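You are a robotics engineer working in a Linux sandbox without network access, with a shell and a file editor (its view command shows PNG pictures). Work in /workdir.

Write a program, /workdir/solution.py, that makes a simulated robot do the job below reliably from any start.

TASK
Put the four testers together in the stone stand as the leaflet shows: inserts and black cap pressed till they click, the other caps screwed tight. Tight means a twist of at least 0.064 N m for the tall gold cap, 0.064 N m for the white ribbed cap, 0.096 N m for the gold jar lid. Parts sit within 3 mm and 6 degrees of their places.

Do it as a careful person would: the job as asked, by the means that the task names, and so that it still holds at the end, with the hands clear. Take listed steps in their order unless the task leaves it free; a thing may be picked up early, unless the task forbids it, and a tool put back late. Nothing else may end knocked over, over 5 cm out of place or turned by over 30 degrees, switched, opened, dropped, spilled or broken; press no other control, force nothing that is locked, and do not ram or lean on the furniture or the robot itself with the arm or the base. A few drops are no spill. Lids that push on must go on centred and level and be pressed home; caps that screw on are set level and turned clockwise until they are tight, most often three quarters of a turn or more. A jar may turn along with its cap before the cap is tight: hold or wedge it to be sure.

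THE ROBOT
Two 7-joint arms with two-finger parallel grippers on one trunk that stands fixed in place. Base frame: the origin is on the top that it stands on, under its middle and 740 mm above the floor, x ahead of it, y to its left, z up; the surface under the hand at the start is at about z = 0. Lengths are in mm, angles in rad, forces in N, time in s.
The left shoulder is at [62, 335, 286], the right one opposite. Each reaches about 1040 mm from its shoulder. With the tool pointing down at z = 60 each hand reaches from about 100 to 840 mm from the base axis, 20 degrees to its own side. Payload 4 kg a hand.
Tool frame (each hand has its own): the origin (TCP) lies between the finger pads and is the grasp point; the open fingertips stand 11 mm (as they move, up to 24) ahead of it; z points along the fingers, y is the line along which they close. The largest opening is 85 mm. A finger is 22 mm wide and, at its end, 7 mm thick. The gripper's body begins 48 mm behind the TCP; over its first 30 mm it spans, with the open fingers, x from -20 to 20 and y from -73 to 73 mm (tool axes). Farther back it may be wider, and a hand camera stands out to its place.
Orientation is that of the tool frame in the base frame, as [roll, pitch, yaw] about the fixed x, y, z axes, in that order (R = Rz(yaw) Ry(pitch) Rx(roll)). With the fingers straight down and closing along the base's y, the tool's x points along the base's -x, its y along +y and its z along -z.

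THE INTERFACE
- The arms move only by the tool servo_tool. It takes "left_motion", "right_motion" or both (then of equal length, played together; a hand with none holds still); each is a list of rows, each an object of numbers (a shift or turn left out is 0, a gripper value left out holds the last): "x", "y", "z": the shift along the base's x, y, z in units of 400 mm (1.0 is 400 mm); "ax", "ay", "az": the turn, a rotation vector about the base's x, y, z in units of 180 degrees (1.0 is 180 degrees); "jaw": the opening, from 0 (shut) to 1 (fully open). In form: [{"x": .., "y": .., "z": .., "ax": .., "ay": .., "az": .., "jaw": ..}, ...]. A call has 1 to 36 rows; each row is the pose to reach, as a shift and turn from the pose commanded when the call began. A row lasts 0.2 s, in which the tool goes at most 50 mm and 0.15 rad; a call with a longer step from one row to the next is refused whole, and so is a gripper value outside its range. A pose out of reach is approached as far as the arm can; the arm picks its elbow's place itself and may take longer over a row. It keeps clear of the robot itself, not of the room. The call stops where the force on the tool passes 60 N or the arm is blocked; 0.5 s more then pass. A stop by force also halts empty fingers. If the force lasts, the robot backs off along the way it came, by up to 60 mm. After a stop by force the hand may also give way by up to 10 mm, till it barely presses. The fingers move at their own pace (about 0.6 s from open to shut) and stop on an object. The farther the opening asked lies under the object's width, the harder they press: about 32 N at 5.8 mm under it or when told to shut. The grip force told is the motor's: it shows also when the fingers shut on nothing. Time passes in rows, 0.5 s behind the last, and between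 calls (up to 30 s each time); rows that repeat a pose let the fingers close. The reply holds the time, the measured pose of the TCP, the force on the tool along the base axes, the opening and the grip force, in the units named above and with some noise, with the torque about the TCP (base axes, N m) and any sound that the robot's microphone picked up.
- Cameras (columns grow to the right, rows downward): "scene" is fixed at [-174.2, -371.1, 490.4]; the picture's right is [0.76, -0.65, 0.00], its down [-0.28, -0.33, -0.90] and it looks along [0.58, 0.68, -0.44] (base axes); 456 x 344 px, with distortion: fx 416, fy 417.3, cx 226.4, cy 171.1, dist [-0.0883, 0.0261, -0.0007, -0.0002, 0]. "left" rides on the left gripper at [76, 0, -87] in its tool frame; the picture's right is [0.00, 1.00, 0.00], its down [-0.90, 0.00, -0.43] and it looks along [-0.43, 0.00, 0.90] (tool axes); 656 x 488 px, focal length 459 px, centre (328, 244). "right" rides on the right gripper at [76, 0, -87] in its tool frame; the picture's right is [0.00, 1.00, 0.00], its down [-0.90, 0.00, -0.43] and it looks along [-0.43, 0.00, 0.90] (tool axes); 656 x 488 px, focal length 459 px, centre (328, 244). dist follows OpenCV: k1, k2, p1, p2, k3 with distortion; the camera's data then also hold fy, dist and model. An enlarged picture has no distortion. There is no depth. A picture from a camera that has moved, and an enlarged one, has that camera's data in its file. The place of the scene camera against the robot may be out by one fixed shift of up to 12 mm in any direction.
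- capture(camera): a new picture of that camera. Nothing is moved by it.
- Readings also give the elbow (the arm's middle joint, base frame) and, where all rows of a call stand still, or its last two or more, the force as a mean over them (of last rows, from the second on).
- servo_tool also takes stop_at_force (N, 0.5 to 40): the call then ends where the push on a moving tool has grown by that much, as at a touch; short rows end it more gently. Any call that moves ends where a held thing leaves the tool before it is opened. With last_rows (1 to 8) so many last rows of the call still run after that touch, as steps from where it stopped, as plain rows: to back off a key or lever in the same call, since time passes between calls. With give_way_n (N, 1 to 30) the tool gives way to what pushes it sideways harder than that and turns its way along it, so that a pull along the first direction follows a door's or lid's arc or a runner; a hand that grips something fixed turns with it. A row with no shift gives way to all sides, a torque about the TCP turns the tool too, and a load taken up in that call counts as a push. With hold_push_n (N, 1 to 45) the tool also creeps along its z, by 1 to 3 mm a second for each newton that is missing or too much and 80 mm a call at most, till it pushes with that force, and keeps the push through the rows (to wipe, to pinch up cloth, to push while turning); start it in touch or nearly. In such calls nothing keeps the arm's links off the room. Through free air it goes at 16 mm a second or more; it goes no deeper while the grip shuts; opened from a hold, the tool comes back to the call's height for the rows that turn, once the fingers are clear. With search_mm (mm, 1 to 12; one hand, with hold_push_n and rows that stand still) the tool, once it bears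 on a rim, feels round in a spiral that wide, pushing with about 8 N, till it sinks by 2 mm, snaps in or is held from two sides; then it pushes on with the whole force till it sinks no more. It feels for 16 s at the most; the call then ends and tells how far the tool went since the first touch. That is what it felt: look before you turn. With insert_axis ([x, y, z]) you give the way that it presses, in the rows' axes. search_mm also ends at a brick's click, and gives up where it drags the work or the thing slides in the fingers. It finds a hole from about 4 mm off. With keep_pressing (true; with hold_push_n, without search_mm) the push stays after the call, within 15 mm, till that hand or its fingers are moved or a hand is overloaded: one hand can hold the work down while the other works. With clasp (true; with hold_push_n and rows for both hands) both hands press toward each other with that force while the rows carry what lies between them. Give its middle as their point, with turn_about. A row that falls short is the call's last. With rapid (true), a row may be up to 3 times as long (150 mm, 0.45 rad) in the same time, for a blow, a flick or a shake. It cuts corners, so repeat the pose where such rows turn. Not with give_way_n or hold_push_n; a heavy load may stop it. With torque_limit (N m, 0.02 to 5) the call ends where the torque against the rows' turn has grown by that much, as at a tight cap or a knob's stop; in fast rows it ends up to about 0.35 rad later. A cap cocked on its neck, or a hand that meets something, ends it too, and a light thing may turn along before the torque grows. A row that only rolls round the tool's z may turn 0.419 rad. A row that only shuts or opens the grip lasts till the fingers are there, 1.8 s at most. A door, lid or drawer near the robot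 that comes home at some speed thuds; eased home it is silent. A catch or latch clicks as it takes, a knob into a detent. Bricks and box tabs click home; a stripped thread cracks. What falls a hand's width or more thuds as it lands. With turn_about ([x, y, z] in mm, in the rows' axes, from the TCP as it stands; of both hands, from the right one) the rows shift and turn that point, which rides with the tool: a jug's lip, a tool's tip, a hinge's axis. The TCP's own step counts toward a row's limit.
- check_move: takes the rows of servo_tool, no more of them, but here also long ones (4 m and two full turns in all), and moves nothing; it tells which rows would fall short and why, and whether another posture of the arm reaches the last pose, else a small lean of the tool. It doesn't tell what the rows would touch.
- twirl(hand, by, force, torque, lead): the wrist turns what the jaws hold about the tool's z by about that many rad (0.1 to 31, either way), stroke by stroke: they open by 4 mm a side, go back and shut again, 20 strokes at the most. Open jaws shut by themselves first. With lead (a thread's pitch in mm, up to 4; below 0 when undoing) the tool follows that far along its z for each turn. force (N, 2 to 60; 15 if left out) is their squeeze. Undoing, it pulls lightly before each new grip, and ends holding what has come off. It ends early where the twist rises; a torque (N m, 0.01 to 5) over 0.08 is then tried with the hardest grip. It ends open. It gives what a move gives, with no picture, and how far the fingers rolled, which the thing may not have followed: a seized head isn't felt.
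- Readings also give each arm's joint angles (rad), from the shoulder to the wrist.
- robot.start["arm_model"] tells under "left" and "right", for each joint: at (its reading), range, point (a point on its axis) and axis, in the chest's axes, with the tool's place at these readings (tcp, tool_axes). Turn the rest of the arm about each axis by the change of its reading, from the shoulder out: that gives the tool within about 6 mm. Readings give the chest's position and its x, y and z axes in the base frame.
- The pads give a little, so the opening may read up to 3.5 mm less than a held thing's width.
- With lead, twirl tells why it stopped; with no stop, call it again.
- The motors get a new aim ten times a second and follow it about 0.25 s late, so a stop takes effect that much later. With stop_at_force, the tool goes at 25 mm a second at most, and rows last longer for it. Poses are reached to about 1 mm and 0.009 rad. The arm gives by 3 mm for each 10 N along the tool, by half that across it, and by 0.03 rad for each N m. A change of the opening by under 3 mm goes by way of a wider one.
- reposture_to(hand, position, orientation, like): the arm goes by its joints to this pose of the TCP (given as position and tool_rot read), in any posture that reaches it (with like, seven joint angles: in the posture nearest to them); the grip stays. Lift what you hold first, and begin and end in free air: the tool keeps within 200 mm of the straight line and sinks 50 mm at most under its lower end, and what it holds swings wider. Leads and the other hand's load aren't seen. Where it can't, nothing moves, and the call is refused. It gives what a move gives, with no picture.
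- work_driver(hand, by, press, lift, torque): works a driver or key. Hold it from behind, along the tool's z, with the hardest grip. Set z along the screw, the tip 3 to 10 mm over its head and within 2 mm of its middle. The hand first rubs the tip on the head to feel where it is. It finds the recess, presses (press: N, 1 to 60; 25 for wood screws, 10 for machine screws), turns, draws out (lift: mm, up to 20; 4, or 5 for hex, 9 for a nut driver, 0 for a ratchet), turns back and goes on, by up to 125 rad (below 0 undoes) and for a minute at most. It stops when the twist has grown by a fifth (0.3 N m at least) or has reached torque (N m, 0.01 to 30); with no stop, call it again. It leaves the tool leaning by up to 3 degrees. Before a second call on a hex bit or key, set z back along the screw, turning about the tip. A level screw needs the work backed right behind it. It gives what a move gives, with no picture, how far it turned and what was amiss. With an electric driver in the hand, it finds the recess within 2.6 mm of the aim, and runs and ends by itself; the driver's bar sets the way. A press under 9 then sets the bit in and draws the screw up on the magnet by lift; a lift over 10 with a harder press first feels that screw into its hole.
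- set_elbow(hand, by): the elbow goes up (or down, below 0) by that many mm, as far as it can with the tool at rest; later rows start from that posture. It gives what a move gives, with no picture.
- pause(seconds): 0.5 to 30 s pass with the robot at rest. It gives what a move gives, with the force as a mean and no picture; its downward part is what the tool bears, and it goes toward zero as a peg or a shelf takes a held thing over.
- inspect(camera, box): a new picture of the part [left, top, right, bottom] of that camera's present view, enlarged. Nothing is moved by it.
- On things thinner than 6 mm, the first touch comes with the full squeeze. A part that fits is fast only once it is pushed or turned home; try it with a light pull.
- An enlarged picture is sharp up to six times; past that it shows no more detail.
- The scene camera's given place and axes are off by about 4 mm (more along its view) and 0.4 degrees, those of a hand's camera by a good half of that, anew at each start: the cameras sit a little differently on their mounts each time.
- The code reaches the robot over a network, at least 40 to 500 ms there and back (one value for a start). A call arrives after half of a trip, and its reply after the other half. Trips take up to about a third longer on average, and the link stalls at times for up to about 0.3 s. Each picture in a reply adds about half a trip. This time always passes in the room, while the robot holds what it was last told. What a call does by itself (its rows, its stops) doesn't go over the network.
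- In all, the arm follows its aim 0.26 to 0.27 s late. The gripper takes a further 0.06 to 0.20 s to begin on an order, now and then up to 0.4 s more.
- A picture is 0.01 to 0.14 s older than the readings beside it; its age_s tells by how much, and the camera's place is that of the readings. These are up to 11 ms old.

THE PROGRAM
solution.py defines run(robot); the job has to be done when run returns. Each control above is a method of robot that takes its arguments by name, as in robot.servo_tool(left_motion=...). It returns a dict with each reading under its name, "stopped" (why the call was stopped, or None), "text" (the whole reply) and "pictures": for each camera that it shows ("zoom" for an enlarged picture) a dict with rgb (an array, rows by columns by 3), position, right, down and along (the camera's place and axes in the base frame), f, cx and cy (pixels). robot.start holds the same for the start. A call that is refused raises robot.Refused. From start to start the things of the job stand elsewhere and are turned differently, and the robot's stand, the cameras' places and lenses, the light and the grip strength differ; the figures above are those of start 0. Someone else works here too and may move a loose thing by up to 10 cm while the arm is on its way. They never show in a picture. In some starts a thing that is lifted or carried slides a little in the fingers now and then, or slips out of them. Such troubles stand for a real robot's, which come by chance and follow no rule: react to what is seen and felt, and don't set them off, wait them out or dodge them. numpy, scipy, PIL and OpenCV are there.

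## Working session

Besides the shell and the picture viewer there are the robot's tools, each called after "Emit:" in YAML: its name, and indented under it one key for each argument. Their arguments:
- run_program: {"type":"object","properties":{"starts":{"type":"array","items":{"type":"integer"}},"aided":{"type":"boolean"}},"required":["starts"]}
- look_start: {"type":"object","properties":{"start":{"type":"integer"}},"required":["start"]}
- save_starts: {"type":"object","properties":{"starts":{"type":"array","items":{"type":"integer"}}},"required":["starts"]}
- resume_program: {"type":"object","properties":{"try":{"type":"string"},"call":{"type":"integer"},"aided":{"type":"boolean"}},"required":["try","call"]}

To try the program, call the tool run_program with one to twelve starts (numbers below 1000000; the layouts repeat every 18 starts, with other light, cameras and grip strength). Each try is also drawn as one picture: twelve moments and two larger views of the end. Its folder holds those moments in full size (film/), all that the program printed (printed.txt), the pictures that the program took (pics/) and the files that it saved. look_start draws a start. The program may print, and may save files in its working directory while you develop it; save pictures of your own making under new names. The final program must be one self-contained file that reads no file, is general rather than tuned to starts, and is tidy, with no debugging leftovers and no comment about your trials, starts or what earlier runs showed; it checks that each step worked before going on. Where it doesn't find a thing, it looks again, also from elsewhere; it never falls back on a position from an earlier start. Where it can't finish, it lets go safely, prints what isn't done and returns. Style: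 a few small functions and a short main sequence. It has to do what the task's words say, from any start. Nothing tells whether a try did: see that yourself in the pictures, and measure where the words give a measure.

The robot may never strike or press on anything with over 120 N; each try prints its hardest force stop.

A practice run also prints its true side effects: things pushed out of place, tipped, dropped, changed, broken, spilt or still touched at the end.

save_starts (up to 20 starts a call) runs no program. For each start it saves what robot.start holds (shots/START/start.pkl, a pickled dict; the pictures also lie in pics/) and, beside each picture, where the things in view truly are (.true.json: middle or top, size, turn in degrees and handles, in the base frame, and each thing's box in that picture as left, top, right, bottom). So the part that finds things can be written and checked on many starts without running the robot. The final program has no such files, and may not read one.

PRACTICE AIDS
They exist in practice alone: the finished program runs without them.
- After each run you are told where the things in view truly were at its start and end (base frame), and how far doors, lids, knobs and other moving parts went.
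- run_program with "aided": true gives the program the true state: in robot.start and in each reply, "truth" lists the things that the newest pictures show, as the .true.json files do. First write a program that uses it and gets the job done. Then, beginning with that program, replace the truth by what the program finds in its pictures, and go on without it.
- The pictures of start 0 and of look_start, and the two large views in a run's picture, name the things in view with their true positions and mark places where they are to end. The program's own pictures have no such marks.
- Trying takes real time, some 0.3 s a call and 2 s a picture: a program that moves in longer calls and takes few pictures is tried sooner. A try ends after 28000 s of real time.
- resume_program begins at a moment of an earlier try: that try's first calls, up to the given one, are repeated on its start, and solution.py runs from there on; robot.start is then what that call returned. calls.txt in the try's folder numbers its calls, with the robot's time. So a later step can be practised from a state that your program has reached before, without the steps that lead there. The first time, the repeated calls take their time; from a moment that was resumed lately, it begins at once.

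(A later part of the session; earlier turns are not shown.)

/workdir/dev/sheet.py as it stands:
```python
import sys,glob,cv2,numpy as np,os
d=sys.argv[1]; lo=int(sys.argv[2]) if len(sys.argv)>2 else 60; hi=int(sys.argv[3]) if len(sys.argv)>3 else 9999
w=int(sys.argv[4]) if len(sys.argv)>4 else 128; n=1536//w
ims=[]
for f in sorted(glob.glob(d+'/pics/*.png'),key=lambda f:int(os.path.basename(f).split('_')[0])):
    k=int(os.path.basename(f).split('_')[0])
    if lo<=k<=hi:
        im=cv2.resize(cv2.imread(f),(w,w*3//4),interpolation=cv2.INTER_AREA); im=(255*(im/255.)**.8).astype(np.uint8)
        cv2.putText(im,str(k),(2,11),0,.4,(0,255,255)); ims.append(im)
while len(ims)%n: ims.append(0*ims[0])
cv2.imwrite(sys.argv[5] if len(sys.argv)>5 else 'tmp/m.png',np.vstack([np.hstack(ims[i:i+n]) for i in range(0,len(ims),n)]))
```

View /workdir/tmp/m.png

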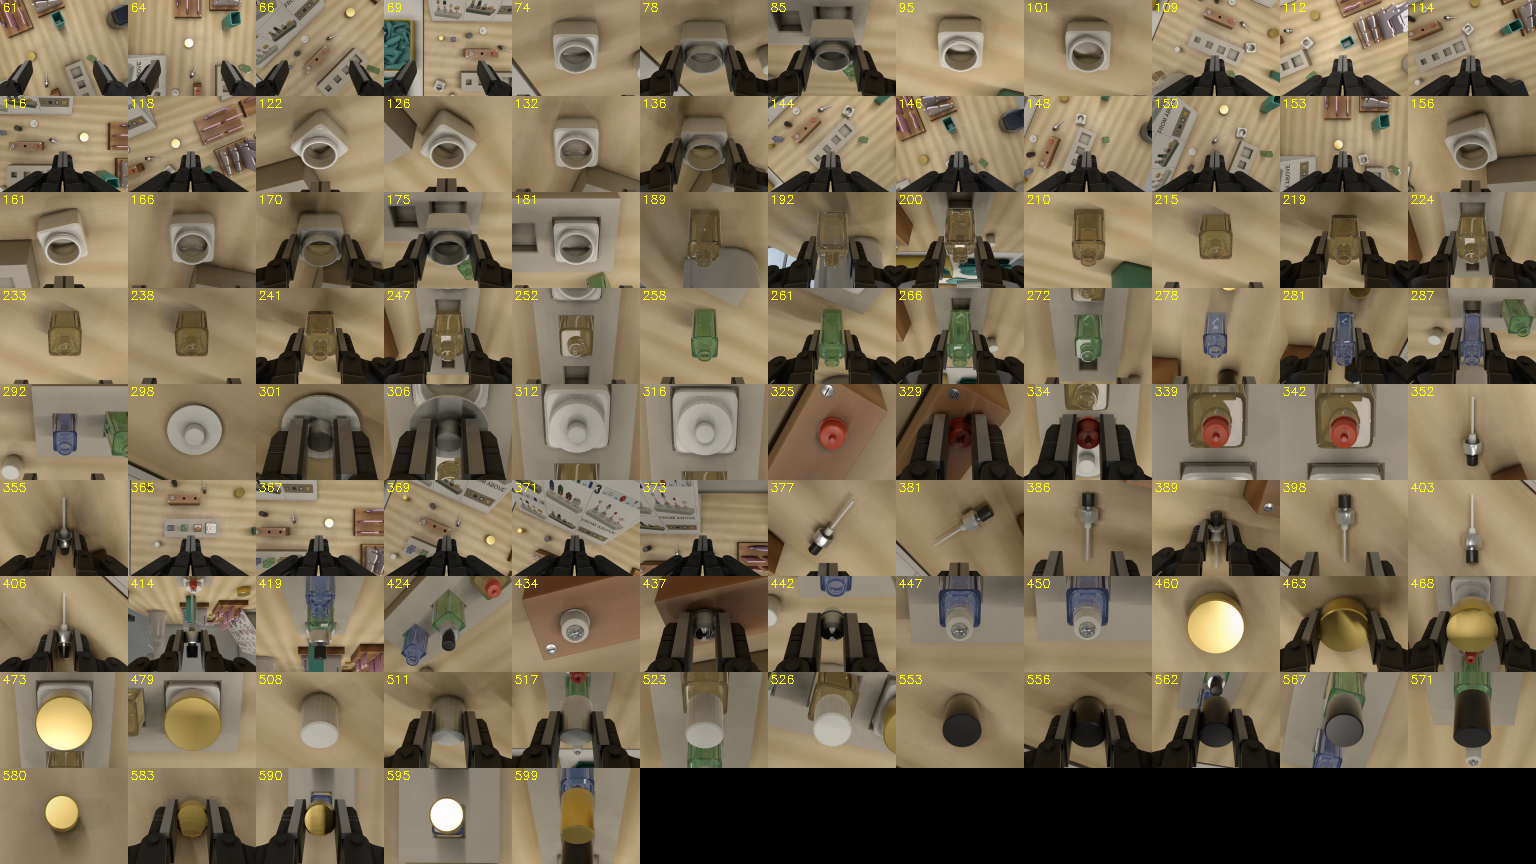

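View /workdir/tmp/m2.png

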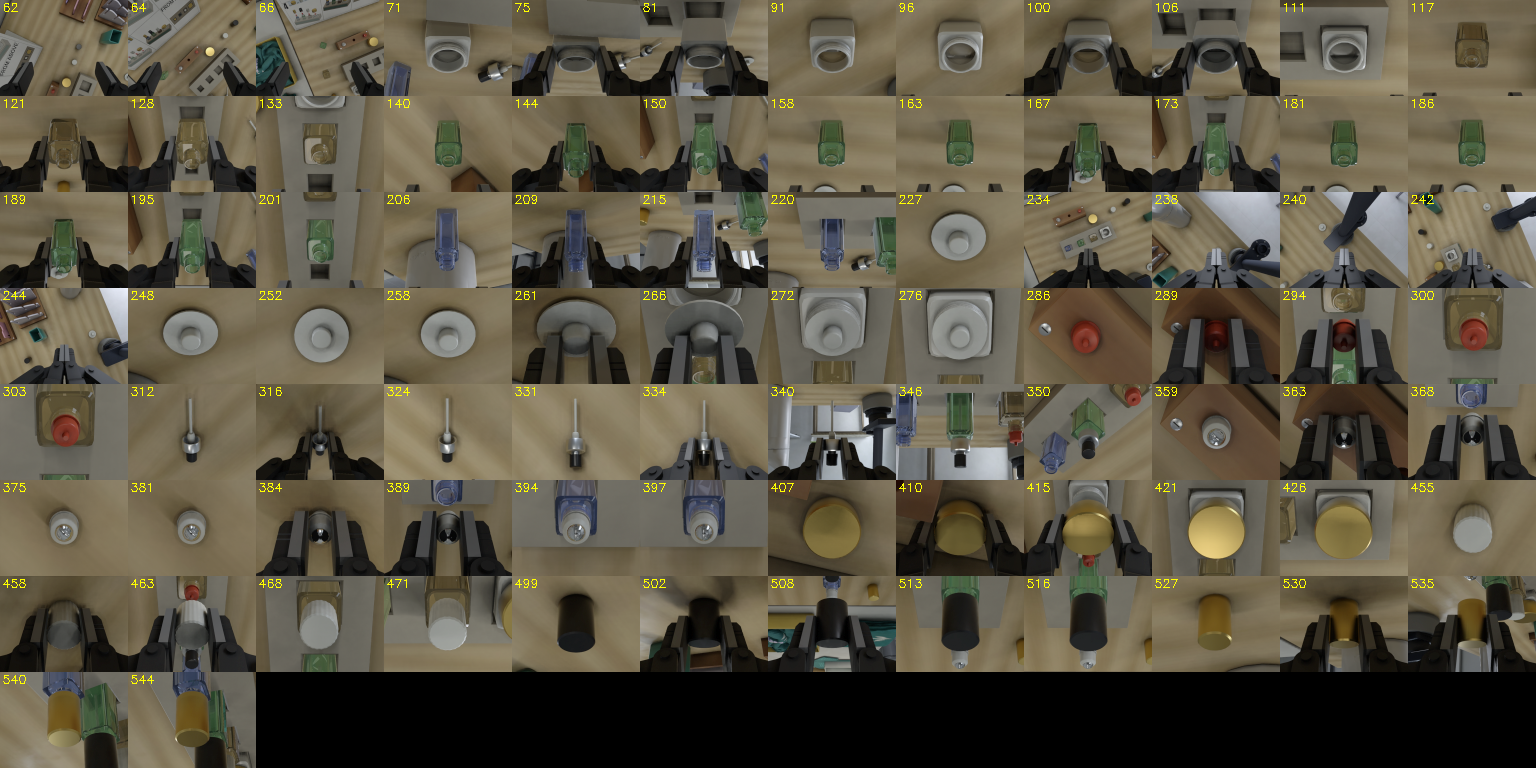

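View /workdir/tmp/m3.png

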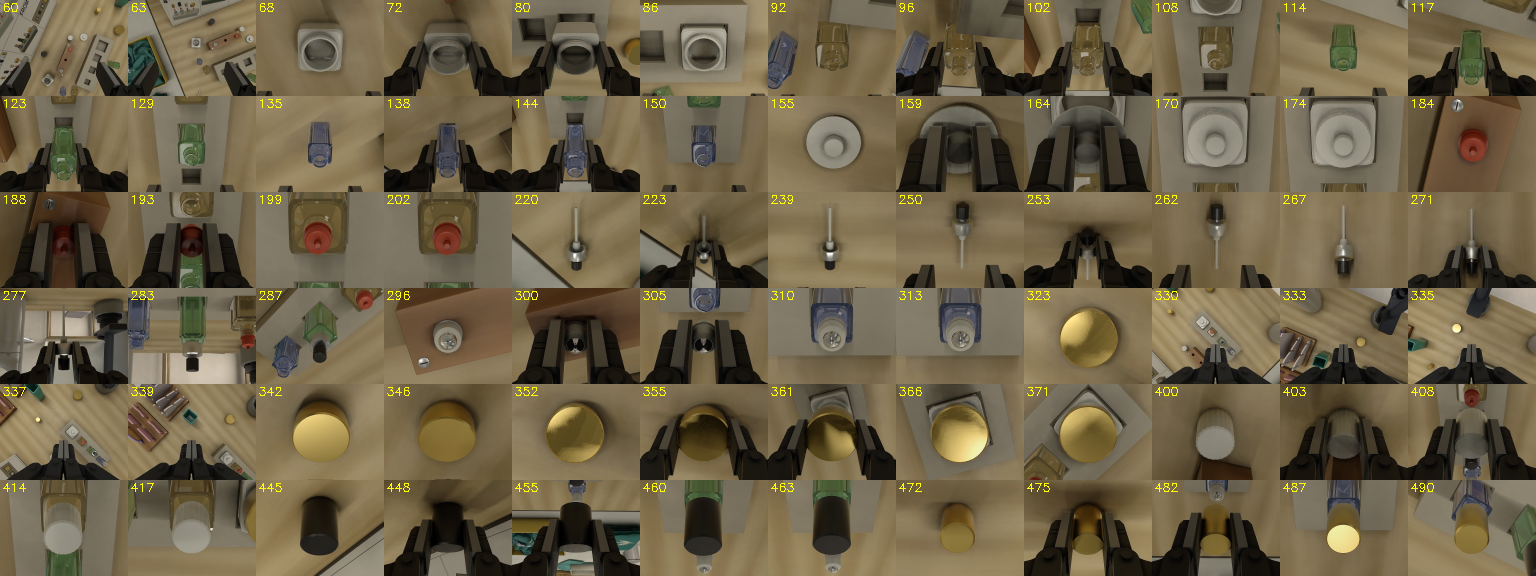

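Emit:
run_program:
  starts: [99,100,101,102,103,104]

```text
start 99: the program ran to its end; ended at 1058 s after 551 calls; force stops 0; side effects: none; picture: runs/036_start99/film.png
truly, at the start (base frame, mm): square roll-on bottle middle [463.0, 392.0, 32.0], turned -64.0 degrees; square spray bottle middle [266.0, 455.0, 34.0], turned -114.0 degrees; square oil bottle middle [195.0, 451.0, 26.0], turned -135.0 degrees; square cream jar middle [375.0, 409.0, 19.0], turned 70.0 degrees; roller ball middle [401.0, 313.0, 54.0], turned -90.0 degrees; tall gold cap middle [456.0, 251.0, 15.0], turned -168.0 degrees; spray pump middle [396.0, 148.0, 10.0], turned 74.0 degrees; black spray cap middle [489.0, 196.0, 16.0], turned -83.0 degrees; red dripper middle [401.0, 217.0, 53.0], turned -90.0 degrees; white ribbed cap middle [92.0, 109.0, 14.0], turned 29.0 degrees; inner lid middle [188.0, 186.0, 7.0], turned 20.0 degrees; gold jar lid middle [366.0, 16.0, 11.0], turned -180.0 degrees; brush cup middle [266.0, -80.0, 50.0], turned -85.0 degrees; stone tester stand middle [276.0, 230.0, 20.0], turned -90.0 degrees; teal t-shirt middle [445.0, 704.0, 18.0]; pocket divider middle [446.0, -160.0, 42.0], turned 90.0 degrees
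truly, at the end (base frame, mm): square roll-on bottle middle [276.0, 318.0, 56.0], turned -177.0 degrees; square spray bottle middle [276.0, 262.0, 58.0], turned -180.0 degrees; square oil bottle middle [276.0, 206.0, 50.0], turned -178.0 degrees; square cream jar middle [276.0, 150.0, 43.0], turned 91.0 degrees; tall gold cap middle [276.0, 318.0, 91.0], turned 138.0 degrees; spray pump middle [276.0, 262.0, 73.0], turned 100.0 degrees; black spray cap middle [276.0, 262.0, 96.0], turned -22.0 degrees; white ribbed cap middle [276.0, 206.0, 78.0], turned 139.0 degrees; gold jar lid middle [276.0, 150.0, 63.0], turned 107.0 degrees
The four testers are together.

start 100: the program ran to its end; ended at 812 s after 452 calls; force stops 0; side effects: none; picture: runs/036_start100/film.png
truly, at the start (base frame, mm): square spray bottle middle [362.0, 385.0, 34.0], turned -51.0 degrees; square oil bottle middle [333.0, 306.0, 26.0], turned 12.0 degrees; square cream jar middle [248.0, -41.0, 19.0], turned -56.0 degrees; roller ball middle [401.0, 213.0, 54.0], turned -90.0 degrees; tall gold cap middle [218.0, -115.0, 15.0], turned 93.0 degrees; spray pump middle [475.0, 16.0, 10.0], turned 12.0 degrees; black spray cap middle [348.0, 132.0, 16.0], turned -174.0 degrees; red dripper middle [401.0, 117.0, 53.0], turned -90.0 degrees; white ribbed cap middle [469.0, 253.0, 14.0], turned 11.0 degrees; inner lid middle [422.0, -48.0, 7.0], turned -75.0 degrees; gold jar lid middle [164.0, 225.0, 11.0], turned -91.0 degrees; brush cup middle [266.0, -180.0, 50.0], turned -85.0 degrees; stone tester stand middle [276.0, 130.0, 20.0], turned -90.0 degrees; teal t-shirt middle [445.0, 604.0, 18.0]; tester leaflet middle [647.0, 148.0, 133.0], turned -91.0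 degrees; yellow basket middle [436.0, 605.0, 23.0], turned 90.0 degrees
truly, at the end (base frame, mm): square roll-on bottle middle [276.0, 218.0, 56.0], turned 93.0 degrees; square spray bottle middle [276.0, 162.0, 58.0], turned -90.0 degrees; square oil bottle middle [276.0, 106.0, 50.0], turned -88.0 degrees; square cream jar middle [276.0, 50.0, 43.0], turned -178.0 degrees; roller ball middle [276.0, 218.0, 91.0], turned 139.0 degrees; tall gold cap middle [276.0, 218.0, 91.0], turned -84.0 degrees; spray pump middle [276.0, 162.0, 73.0], turned -105.0 degrees; black spray cap middle [276.0, 162.0, 97.0], turned 107.0 degrees; red dripper middle [276.0, 106.0, 78.0], turned -164.0 degrees; white ribbed cap middle [276.0, 106.0, 78.0], turned -107.0 degrees; gold jar lid middle [276.0, 50.0, 63.0], turned -177.0 degrees; folded teal t-shirt middle [181.0, 590.0, 31.0], turned -89.0 degrees; right post wall middle [278.0, -385.0, 90.0], turned -90.0 degrees
The four testers are together.

start 101: the program ran to its end; ended at 1135 s after 592 calls; force stops 0; side effects: none; picture: runs/036_start101/film.png
truly, at the start (base frame, mm): square roll-on bottle middle [488.0, 388.0, 32.0], turned 56.0 degrees; square spray bottle middle [276.0, 439.0, 34.0], turned -2.0 degrees; square oil bottle middle [180.0, 190.0, 26.0], turned 78.0 degrees; square cream jar middle [419.0, 408.0, 19.0], turned 6.0 degrees; roller ball middle [401.0, 313.0, 54.0], turned -90.0 degrees; tall gold cap middle [488.0, 247.0, 15.0], turned -139.0 degrees; spray pump middle [177.0, 252.0, 10.0], turned -73.0 degrees; black spray cap middle [451.0, 164.0, 16.0], turned 45.0 degrees; red dripper middle [401.0, 217.0, 53.0], turned -90.0 degrees; inner lid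 middle [295.0, 29.0, 7.0], turned -114.0 degrees; gold jar lid middle [396.0, 54.0, 11.0], turned -86.0 degrees; tester leaflet middle [626.0, 189.0, 133.0], turned -89.0 degrees; brush cup middle [266.0, -80.0, 50.0], turned -85.0 degrees; stone tester stand middle [276.0, 230.0, 20.0], turned -90.0 degrees; pocket divider middle [446.0, -160.0, 42.0], turned 90.0 degrees; pocket front middle [401.0, -160.0, 32.0], turned 90.0 degrees
truly, at the end (base frame, mm): square roll-on bottle middle [276.0, 318.0, 56.0], turned -87.0 degrees; square spray bottle middle [276.0, 261.0, 58.0], turned -90.0 degrees; square oil bottle middle [276.0, 206.0, 50.0], turned 2.0 degrees; square cream jar middle [276.0, 150.0, 43.0], turned 1.0 degrees; roller ball middle [276.0, 318.0, 91.0], turned -42.0 degrees; tall gold cap middle [276.0, 318.0, 91.0], turned -104.0 degrees; spray pump middle [276.0, 261.0, 73.0], turned 15.0 degrees; black spray cap middle [276.0, 261.0, 96.0], turned 60.0 degrees; red dripper middle [276.0, 206.0, 78.0], turned -59.0 degrees; white ribbed cap middle [276.0, 206.0, 78.0], turned -132.0 degrees; inner lid middle [276.0, 150.0, 64.0], turned 127.0 degrees; gold jar lid middle [276.0, 150.0, 63.0], turned -161.0 degrees
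The four testers are together.

start 102: the program ran to its end; ended at 780 s after 391 calls; force stops 0; side effects: none; picture: runs/036_start102/film.png
truly, at the start (base frame, mm): square roll-on bottle middle [420.0, 50.0, 32.0], turned -169.0 degrees; square spray bottle middle [361.0, 45.0, 34.0], turned -64.0 degrees; square oil bottle middle [480.0, 407.0, 26.0], turned -28.0 degrees; square cream jar middle [103.0, 113.0, 19.0], turned -73.0 degrees; roller ball middle [401.0, 213.0, 54.0], turned -90.0 degrees; tall gold cap middle [102.0, 248.0, 15.0], turned -30.0 degrees; spray pump middle [345.0, -39.0, 10.0], turned 137.0 degrees; black spray cap middle [182.0, -100.0, 16.0], turned 42.0 degrees; red dripper middle [401.0, 117.0, 53.0], turned -90.0 degrees; white ribbed cap middle [462.0, 281.0, 14.0], turned 150.0 degrees; inner lid middle [431.0, -97.0, 7.0], turned 85.0 degrees; gold jar lid middle [251.0, -62.0, 11.0], turned -150.0 degrees; pocket divider middle [446.0, -260.0, 42.0], turned 90.0 degrees; tester leaflet middle [645.0, 141.0, 133.0], turned -91.0 degrees; arched mirror middle [491.0, -308.0, 43.0], turned -90.0 degrees; pocket front middle [401.0, -260.0, 32.0], turned 90.0 degrees
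truly, at the end (base frame, mm): square roll-on bottle middle [276.0, 218.0, 56.0], turned -177.0 degrees; square spray bottle middle [276.0, 162.0, 58.0], turned 180.0 degrees; square oil bottle middle [276.0, 106.0, 50.0], turned 1.0 degrees; square cream jar middle [276.0, 50.0, 43.0], turned 1.0 degrees; roller ball middle [276.0, 218.0, 91.0], turned 169.0 degrees; tall gold cap middle [276.0, 218.0, 91.0], turned -72.0 degrees; black spray cap middle [276.0, 162.0, 96.0], turned 132.0 degrees; red dripper middle [276.0, 106.0, 78.0], turned -89.0 degrees; white ribbed cap middle [276.0, 106.0, 78.0], turned 16.0 degrees; gold jar lid middle [276.0, 50.0, 63.0], turned -26.0 degrees; folded teal t-shirt middle [181.0, 590.0, 31.0], turned -89.0 degrees; right post wall middle [278.0, -385.0, 90.0], turned -90.0 degrees
The four testers are together.

start 103: the program ran to its end; ended at 995 s after 500 calls; force stops 0; side effects: none; picture: runs/036_start103/film.png
truly, at the start (base frame, mm): square roll-on bottle middle [233.0, 459.0, 32.0], turned 6.0 degrees; square spray bottle middle [316.0, 399.0, 34.0], turned 38.0 degrees; square oil bottle middle [367.0, 431.0, 26.0], turned -95.0 degrees; square cream jar middle [116.0, 216.0, 19.0], turned 57.0 degrees; roller ball middle [401.0, 313.0, 54.0], turned -90.0 degrees; tall gold cap middle [408.0, 60.0, 15.0], turned 149.0 degrees; spray pump middle [110.0, 104.0, 10.0], turned -133.0 degrees; black spray cap middle [496.0, 187.0, 16.0], turned -40.0 degrees; red dripper middle [401.0, 217.0, 53.0], turned -90.0 degrees; white ribbed cap middle [175.0, 333.0, 14.0], turned -159.0 degrees; inner lid middle [190.0, 121.0, 7.0], turned 67.0 degrees; gold jar lid middle [367.0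, -18.0, 11.0], turned 51.0 degrees; tester leaflet middle [636.0, 245.0, 133.0], turned -87.0 degrees; brush cup middle [266.0, -80.0, 50.0], turned -85.0 degrees; stone tester stand middle [276.0, 230.0, 20.0], turned -90.0 degrees; teal t-shirt middle [445.0, 704.0, 18.0]
truly, at the end (base frame, mm): square roll-on bottle middle [276.0, 318.0, 56.0], turned 3.0 degrees; square spray bottle middle [276.0, 262.0, 58.0], turned -90.0 degrees; square oil bottle middle [276.0, 206.0, 50.0], turned -179.0 degrees; square cream jar middle [276.0, 150.0, 43.0], turned 0.0 degrees; tall gold cap middle [276.0, 318.0, 91.0], turned 77.0 degrees; spray pump middle [276.0, 262.0, 73.0], turned -44.0 degrees; black spray cap middle [276.0, 262.0, 96.0], turned 19.0 degrees; white ribbed cap middle [276.0, 206.0, 78.0], turned -82.0 degrees; gold jar lid middle [276.0, 150.0, 63.0], turned -9.0 degrees
The four testers are together.

start 104: the program ran to its end; ended at 752 s after 422 calls; force stops 0; side effects: none; picture: runs/036_start104/film.png
truly, at the start (base frame, mm): square roll-on bottle middle [171.0, 379.0, 32.0], turned 24.0 degrees; square spray bottle middle [281.0, 355.0, 34.0], turned 10.0 degrees; square oil bottle middle [422.0, 66.0, 26.0], turned -55.0 degrees; square cream jar middle [377.0, 395.0, 19.0], turned 23.0 degrees; roller ball middle [401.0, 263.0, 54.0], turned -90.0 degrees; tall gold cap middle [123.0, 40.0, 15.0], turned -99.0 degrees; spray pump middle [468.0, 253.0, 10.0], turned -176.0 degrees; black spray cap middle [201.0, 272.0, 16.0], turned 30.0 degrees; red dripper middle [401.0, 167.0, 53.0], turned -90.0 degrees; white ribbed cap middle [122.0, 132.0, 14.0], turned 145.0 degrees; inner lid middle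 [241.0, -58.0, 7.0], turned 26.0 degrees; gold jar lid middle [101.0, 207.0, 11.0], turned -31.0 degrees; stone tester stand middle [276.0, 180.0, 20.0], turned -90.0 degrees; brush cup middle [266.0, -130.0, 50.0], turned -85.0 degrees; pocket divider middle [446.0, -210.0, 42.0], turned 90.0 degrees; pocket front middle [401.0, -210.0, 32.0], turned 90.0 degrees
truly, at the end (base frame, mm): square roll-on bottle middle [276.0, 268.0, 56.0], turned 1.0 degrees; square spray bottle middle [276.0, 212.0, 58.0], turned -90.0 degrees; square oil bottle middle [276.0, 156.0, 50.0], turned -179.0 degrees; square cream jar middle [276.0, 100.0, 43.0], turned 1.0 degrees; tall gold cap middle [276.0, 268.0, 91.0], turned 172.0 degrees; black spray cap middle [276.0, 212.0, 96.0], turned 45.0 degrees; white ribbed cap middle [276.0, 156.0, 78.0], turned -78.0 degrees; inner lid middle [276.0, 100.0, 64.0], turned 133.0 degrees; gold jar lid middle [276.0, 100.0, 63.0], turned -132.0 degrees
The four testers are together.
```

```bash
cd /workdir; for d in runs/036_*; do echo $d $(grep -c capture $d/calls.txt) $(grep -c inspect $d/calls.txt); done
```

```text
runs/036_start100 11 81
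runs/036_start101 46 91
runs/036_start102 11 70
runs/036_start103 21 84
runs/036_start104 16 73
runs/036_start99 26 91
```

```bash
cd /workdir; for s in 99 101 103 104; do python dev/sheet.py runs/036_start$s 60 9999 128 tmp/s$s.png; done; python - <<'E'
import cv2,glob,numpy as np
ims=[]
for d in sorted(glob.glob('runs/03[126]_*'),key=lambda d:int(d.split('start')[1])):
    im=cv2.imread(sorted(glob.glob(d+'/film/*.png'))[-1]); im=cv2.resize(im,(320,240),interpolation=cv2.INTER_AREA); cv2.putText(im,d.split('start')[1],(3,14),0,.5,(0,255,255)); ims.append(im)
ims+=[0*ims[0]]*2
cv2.imwrite('tmp/ends.png',np.vstack([np.hstack(ims[i:i+5]) for i in range(0,20,5)]))
E
cmp solution.py runs/036_start104/solution.py && echo same; grep -n "#" solution.py | cut -c1-140; grep -n "print(" solution.py
```

```text
same
23:# ---------------------------------------------------------------- poses
81:# ---------------------------------------------------------------- the kit
87:    rings: tuple                    # (height, radius) when round, (height, half x, half y) when square
88:    marks: tuple = ()               # further edges on its faces: (y, ring)
89:    tint: tuple = ()                # against the table: lighter, redder, greener
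90:    width: float = 0.0              # between the fingers
91:    hold: float = 0.0               # the height down to which the fingertips may come
92:    tilts: tuple = (0, 90, 180)     # the degrees by which it's tipped at rest, steadiest first; below 0 on a long edge
123:CHAMFER = 2.5       # on the upright edges of square things
141:POCKETS = {JAR: -80, OIL: -24, SPRAY: 32, ROLL_ON: 88}      # along the stand
145:PLUGS, IN_RACK = (DRIPPER, BALL), 43        # they stand in its holes at that height
156:    twist: float = 0.0      # N m to screw it on with; the other inserts and caps are pressed
278:# ---------------------------------------------------------------- pictures
280:LENS = pose((75.7, 0, -86.9), 0, -0.4445) @ pose(yaw=pi / 2)    # a hand's camera in its tool frame
422:# ---------------------------------------------------------------- the arm
460:        self.clicked, self.screwed = False, 0.0         # in the present step
589:# ---------------------------------------------------------------- where the hand may go
598:BACK = pose((0, 0, -95))        # from a grasp to the place from which the part is looked at
599:PLAY = 10                       # by which the fingers open wider than a part
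663:    put: np.ndarray         # None for a mere pinch
684:        bare = regions == np.bincount(regions[regions > 0]).argmax()    # the clutter has table-coloured specks
704:        self.goals, self.unlucky = [], []       # where the hand went in this attempt, and in those that kept failing
874:# ---------------------------------------------------------------- finding things
876:NEAR_STAND = (-130, 10, 150), (-200, -10, 180)      # the grids of spots to look at from above
1087:    favoured = 10 * (part in CAPS) * room.lost.get(part, pose())[:3, 2]     # a cap's two ends look much alike
1123:            with suppress(Trouble):     # the way to the next place leads by the stand, not across the clutter
1153:# ---------------------------------------------------------------- handling
1251:            held = held @ pose((0, 0, part.height), 0, pi)      # it may have been taken the wrong way round
1347:        print("The four testers are together.")
1349:        print(f"Stopped at the {to_do[0].part.name}: {trouble}. Not done:", ", ".join(step.part.name for step in to_do))
```

View /workdir/tmp/s99.png

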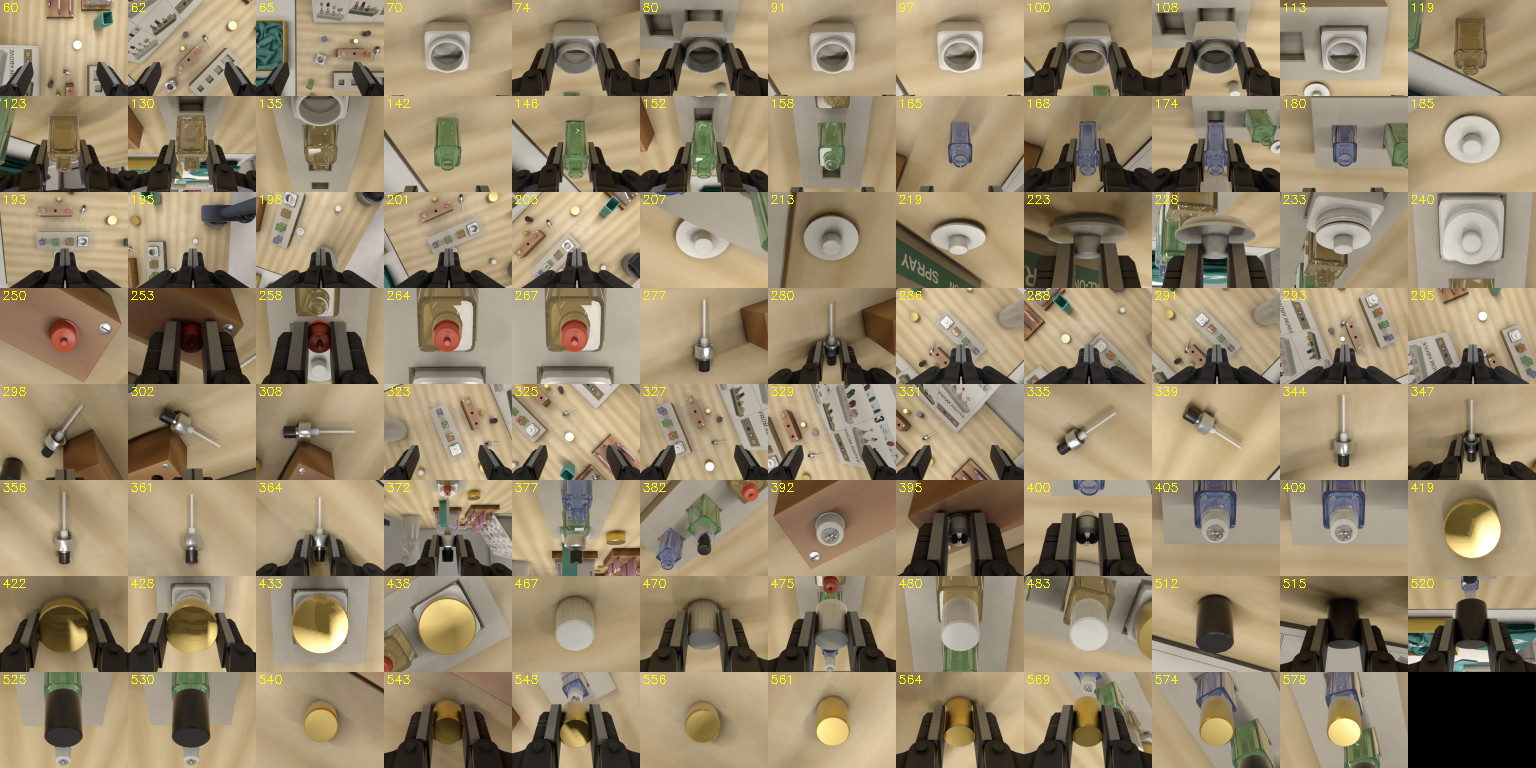

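View /workdir/tmp/s101.png

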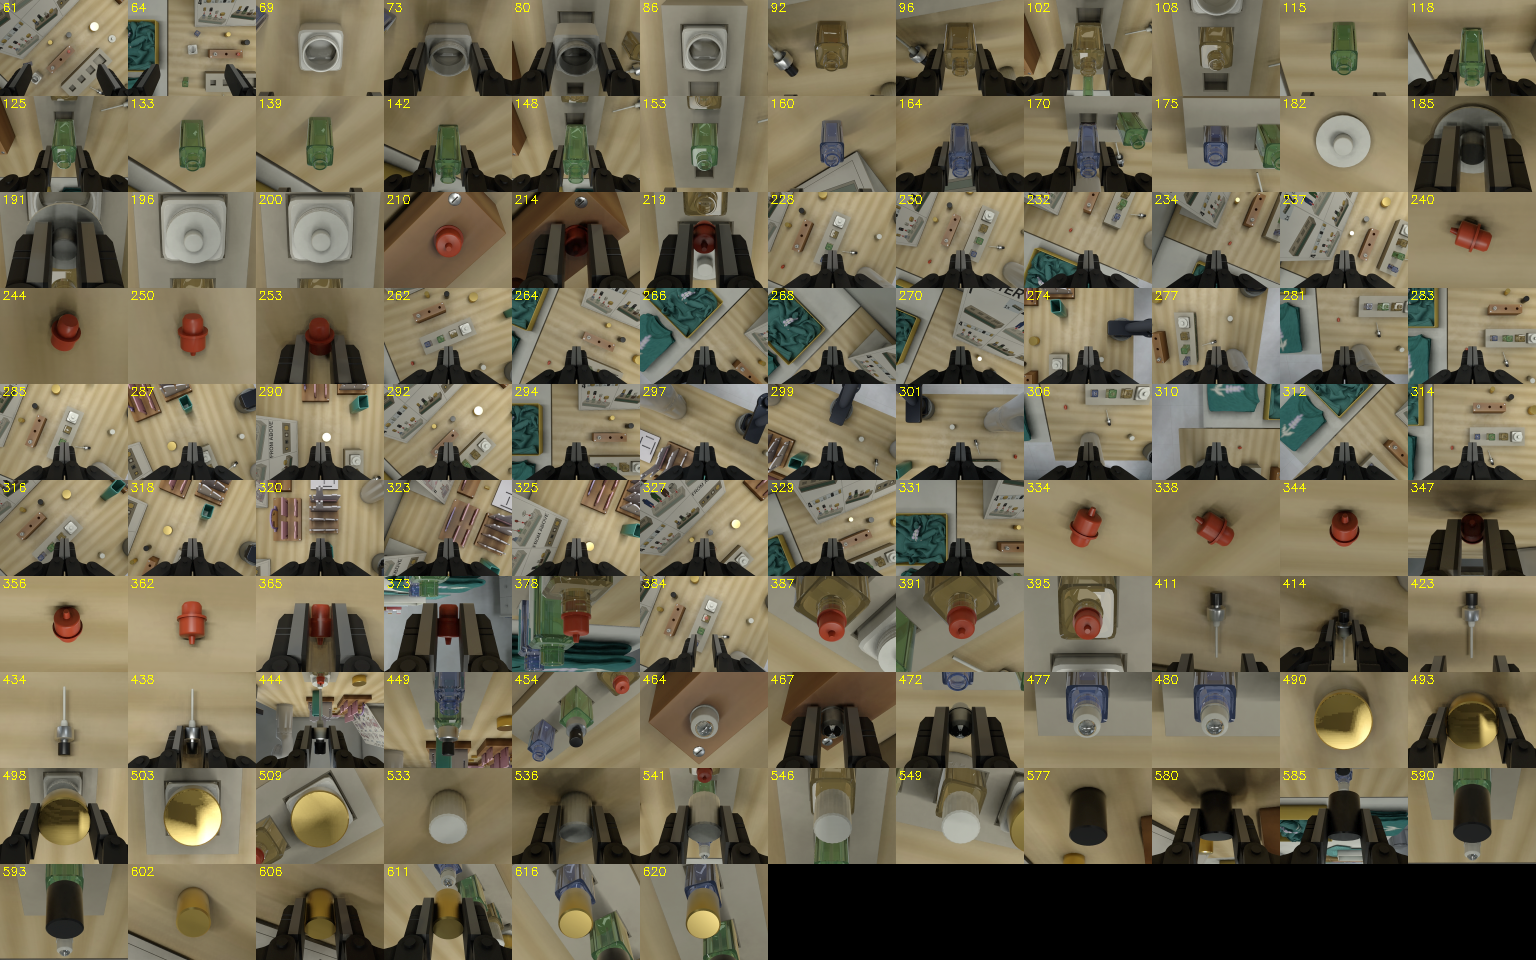

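View /workdir/tmp/s103.png

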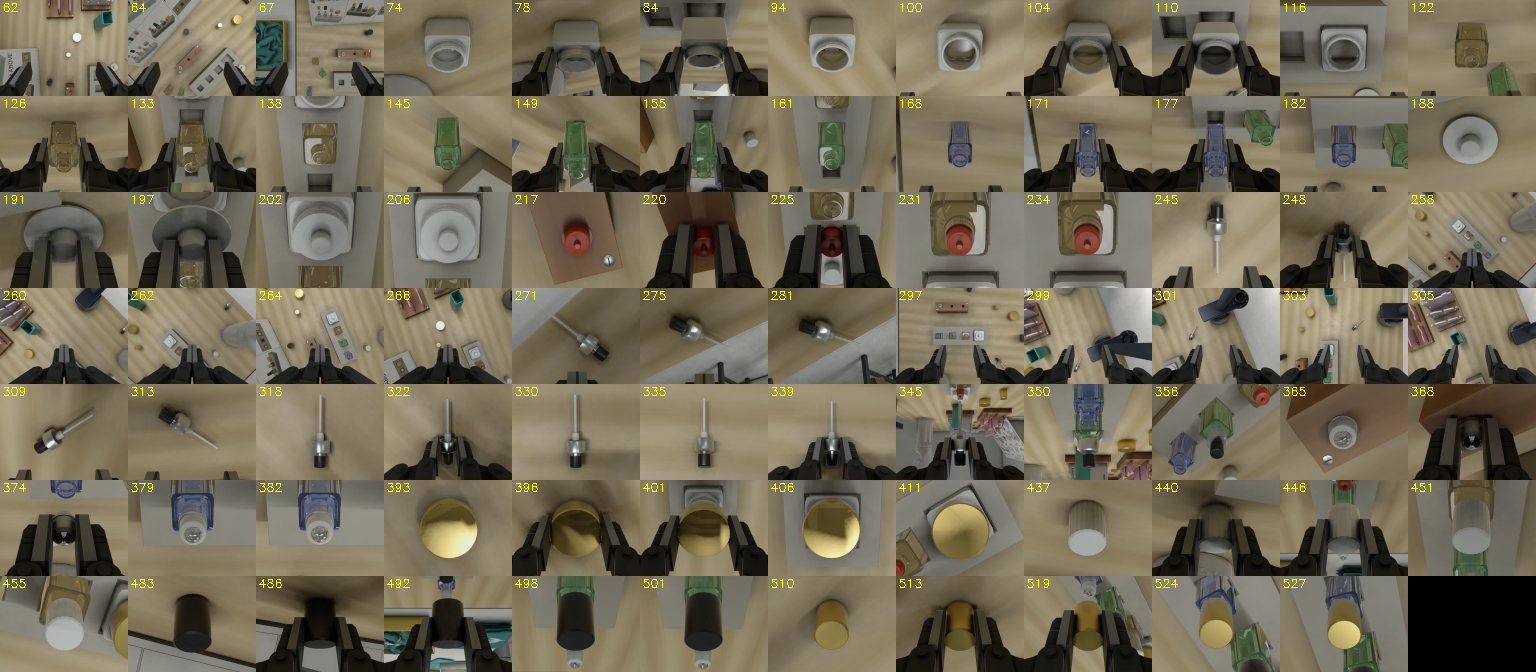

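View /workdir/tmp/s104.png

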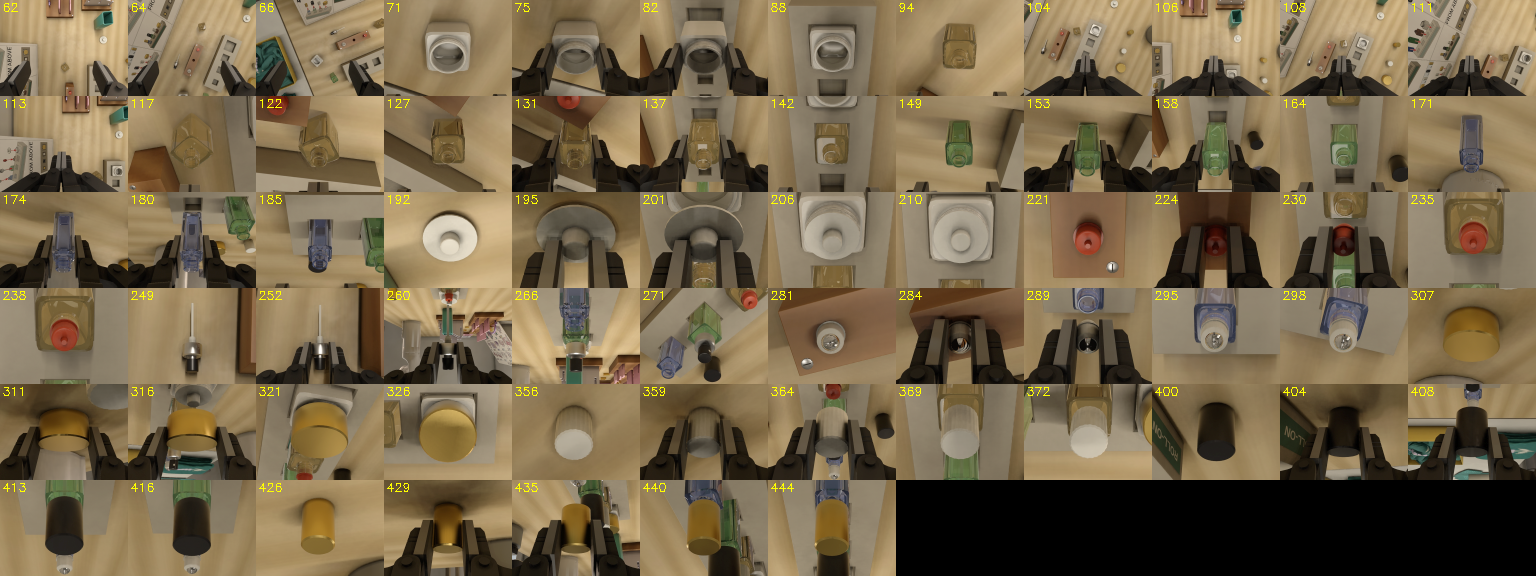

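View /workdir/tmp/ends.png

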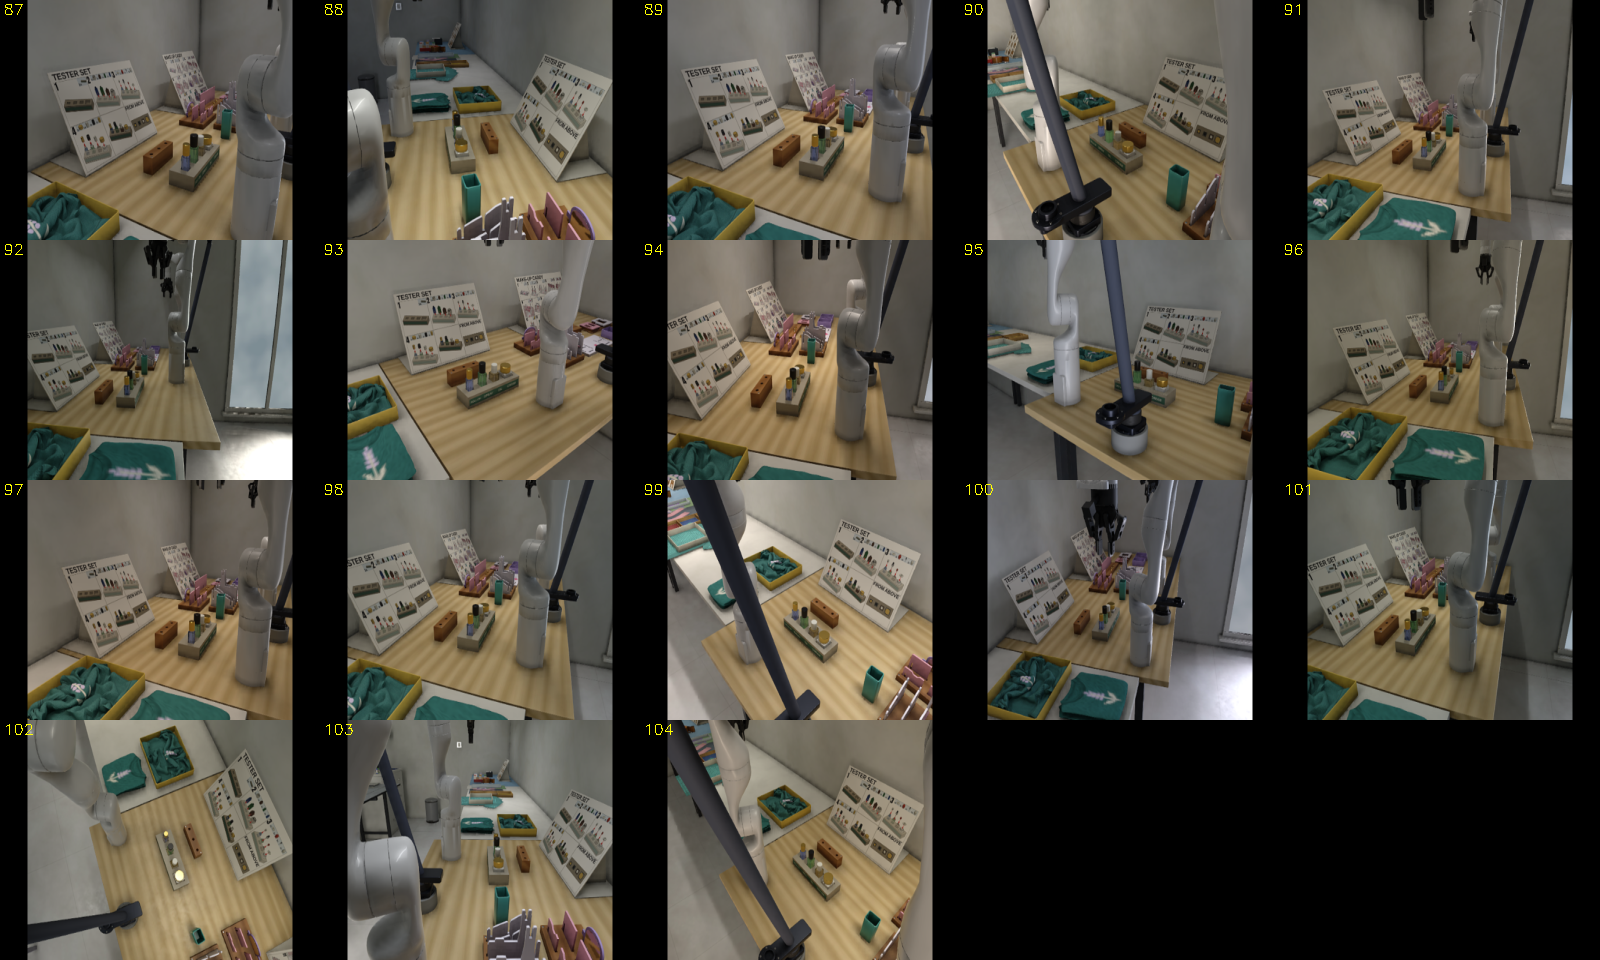

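```bash
cd /workdir && cmp solution.py tmp/final_v18.py && echo same && python3 -m py_compile solution.py && wc -l solution.py && grep -nE "truth|open\(|imwrite|\.save\(|pickle|np\.load" solution.py; ls -t | head; ls -dt */* | head -20
```

```text
same
1352 solution.py
__pycache__
tmp
runs
solution.py
dev
src
shots
pics
start0
__pycache__/solution.cpython-313.pyc
tmp/ends.png
tmp/s104.png
tmp/s103.png
tmp/s101.png
tmp/s99.png
runs/036_start101
runs/036_start99
runs/036_start103
runs/036_start100
runs/036_start102
runs/036_start104
tmp/m3.png
tmp/m2.png
tmp/m.png
runs/035_start97
dev/probe2.py
runs/034_start97
runs/033_start97
tmp/final_v18.py
```

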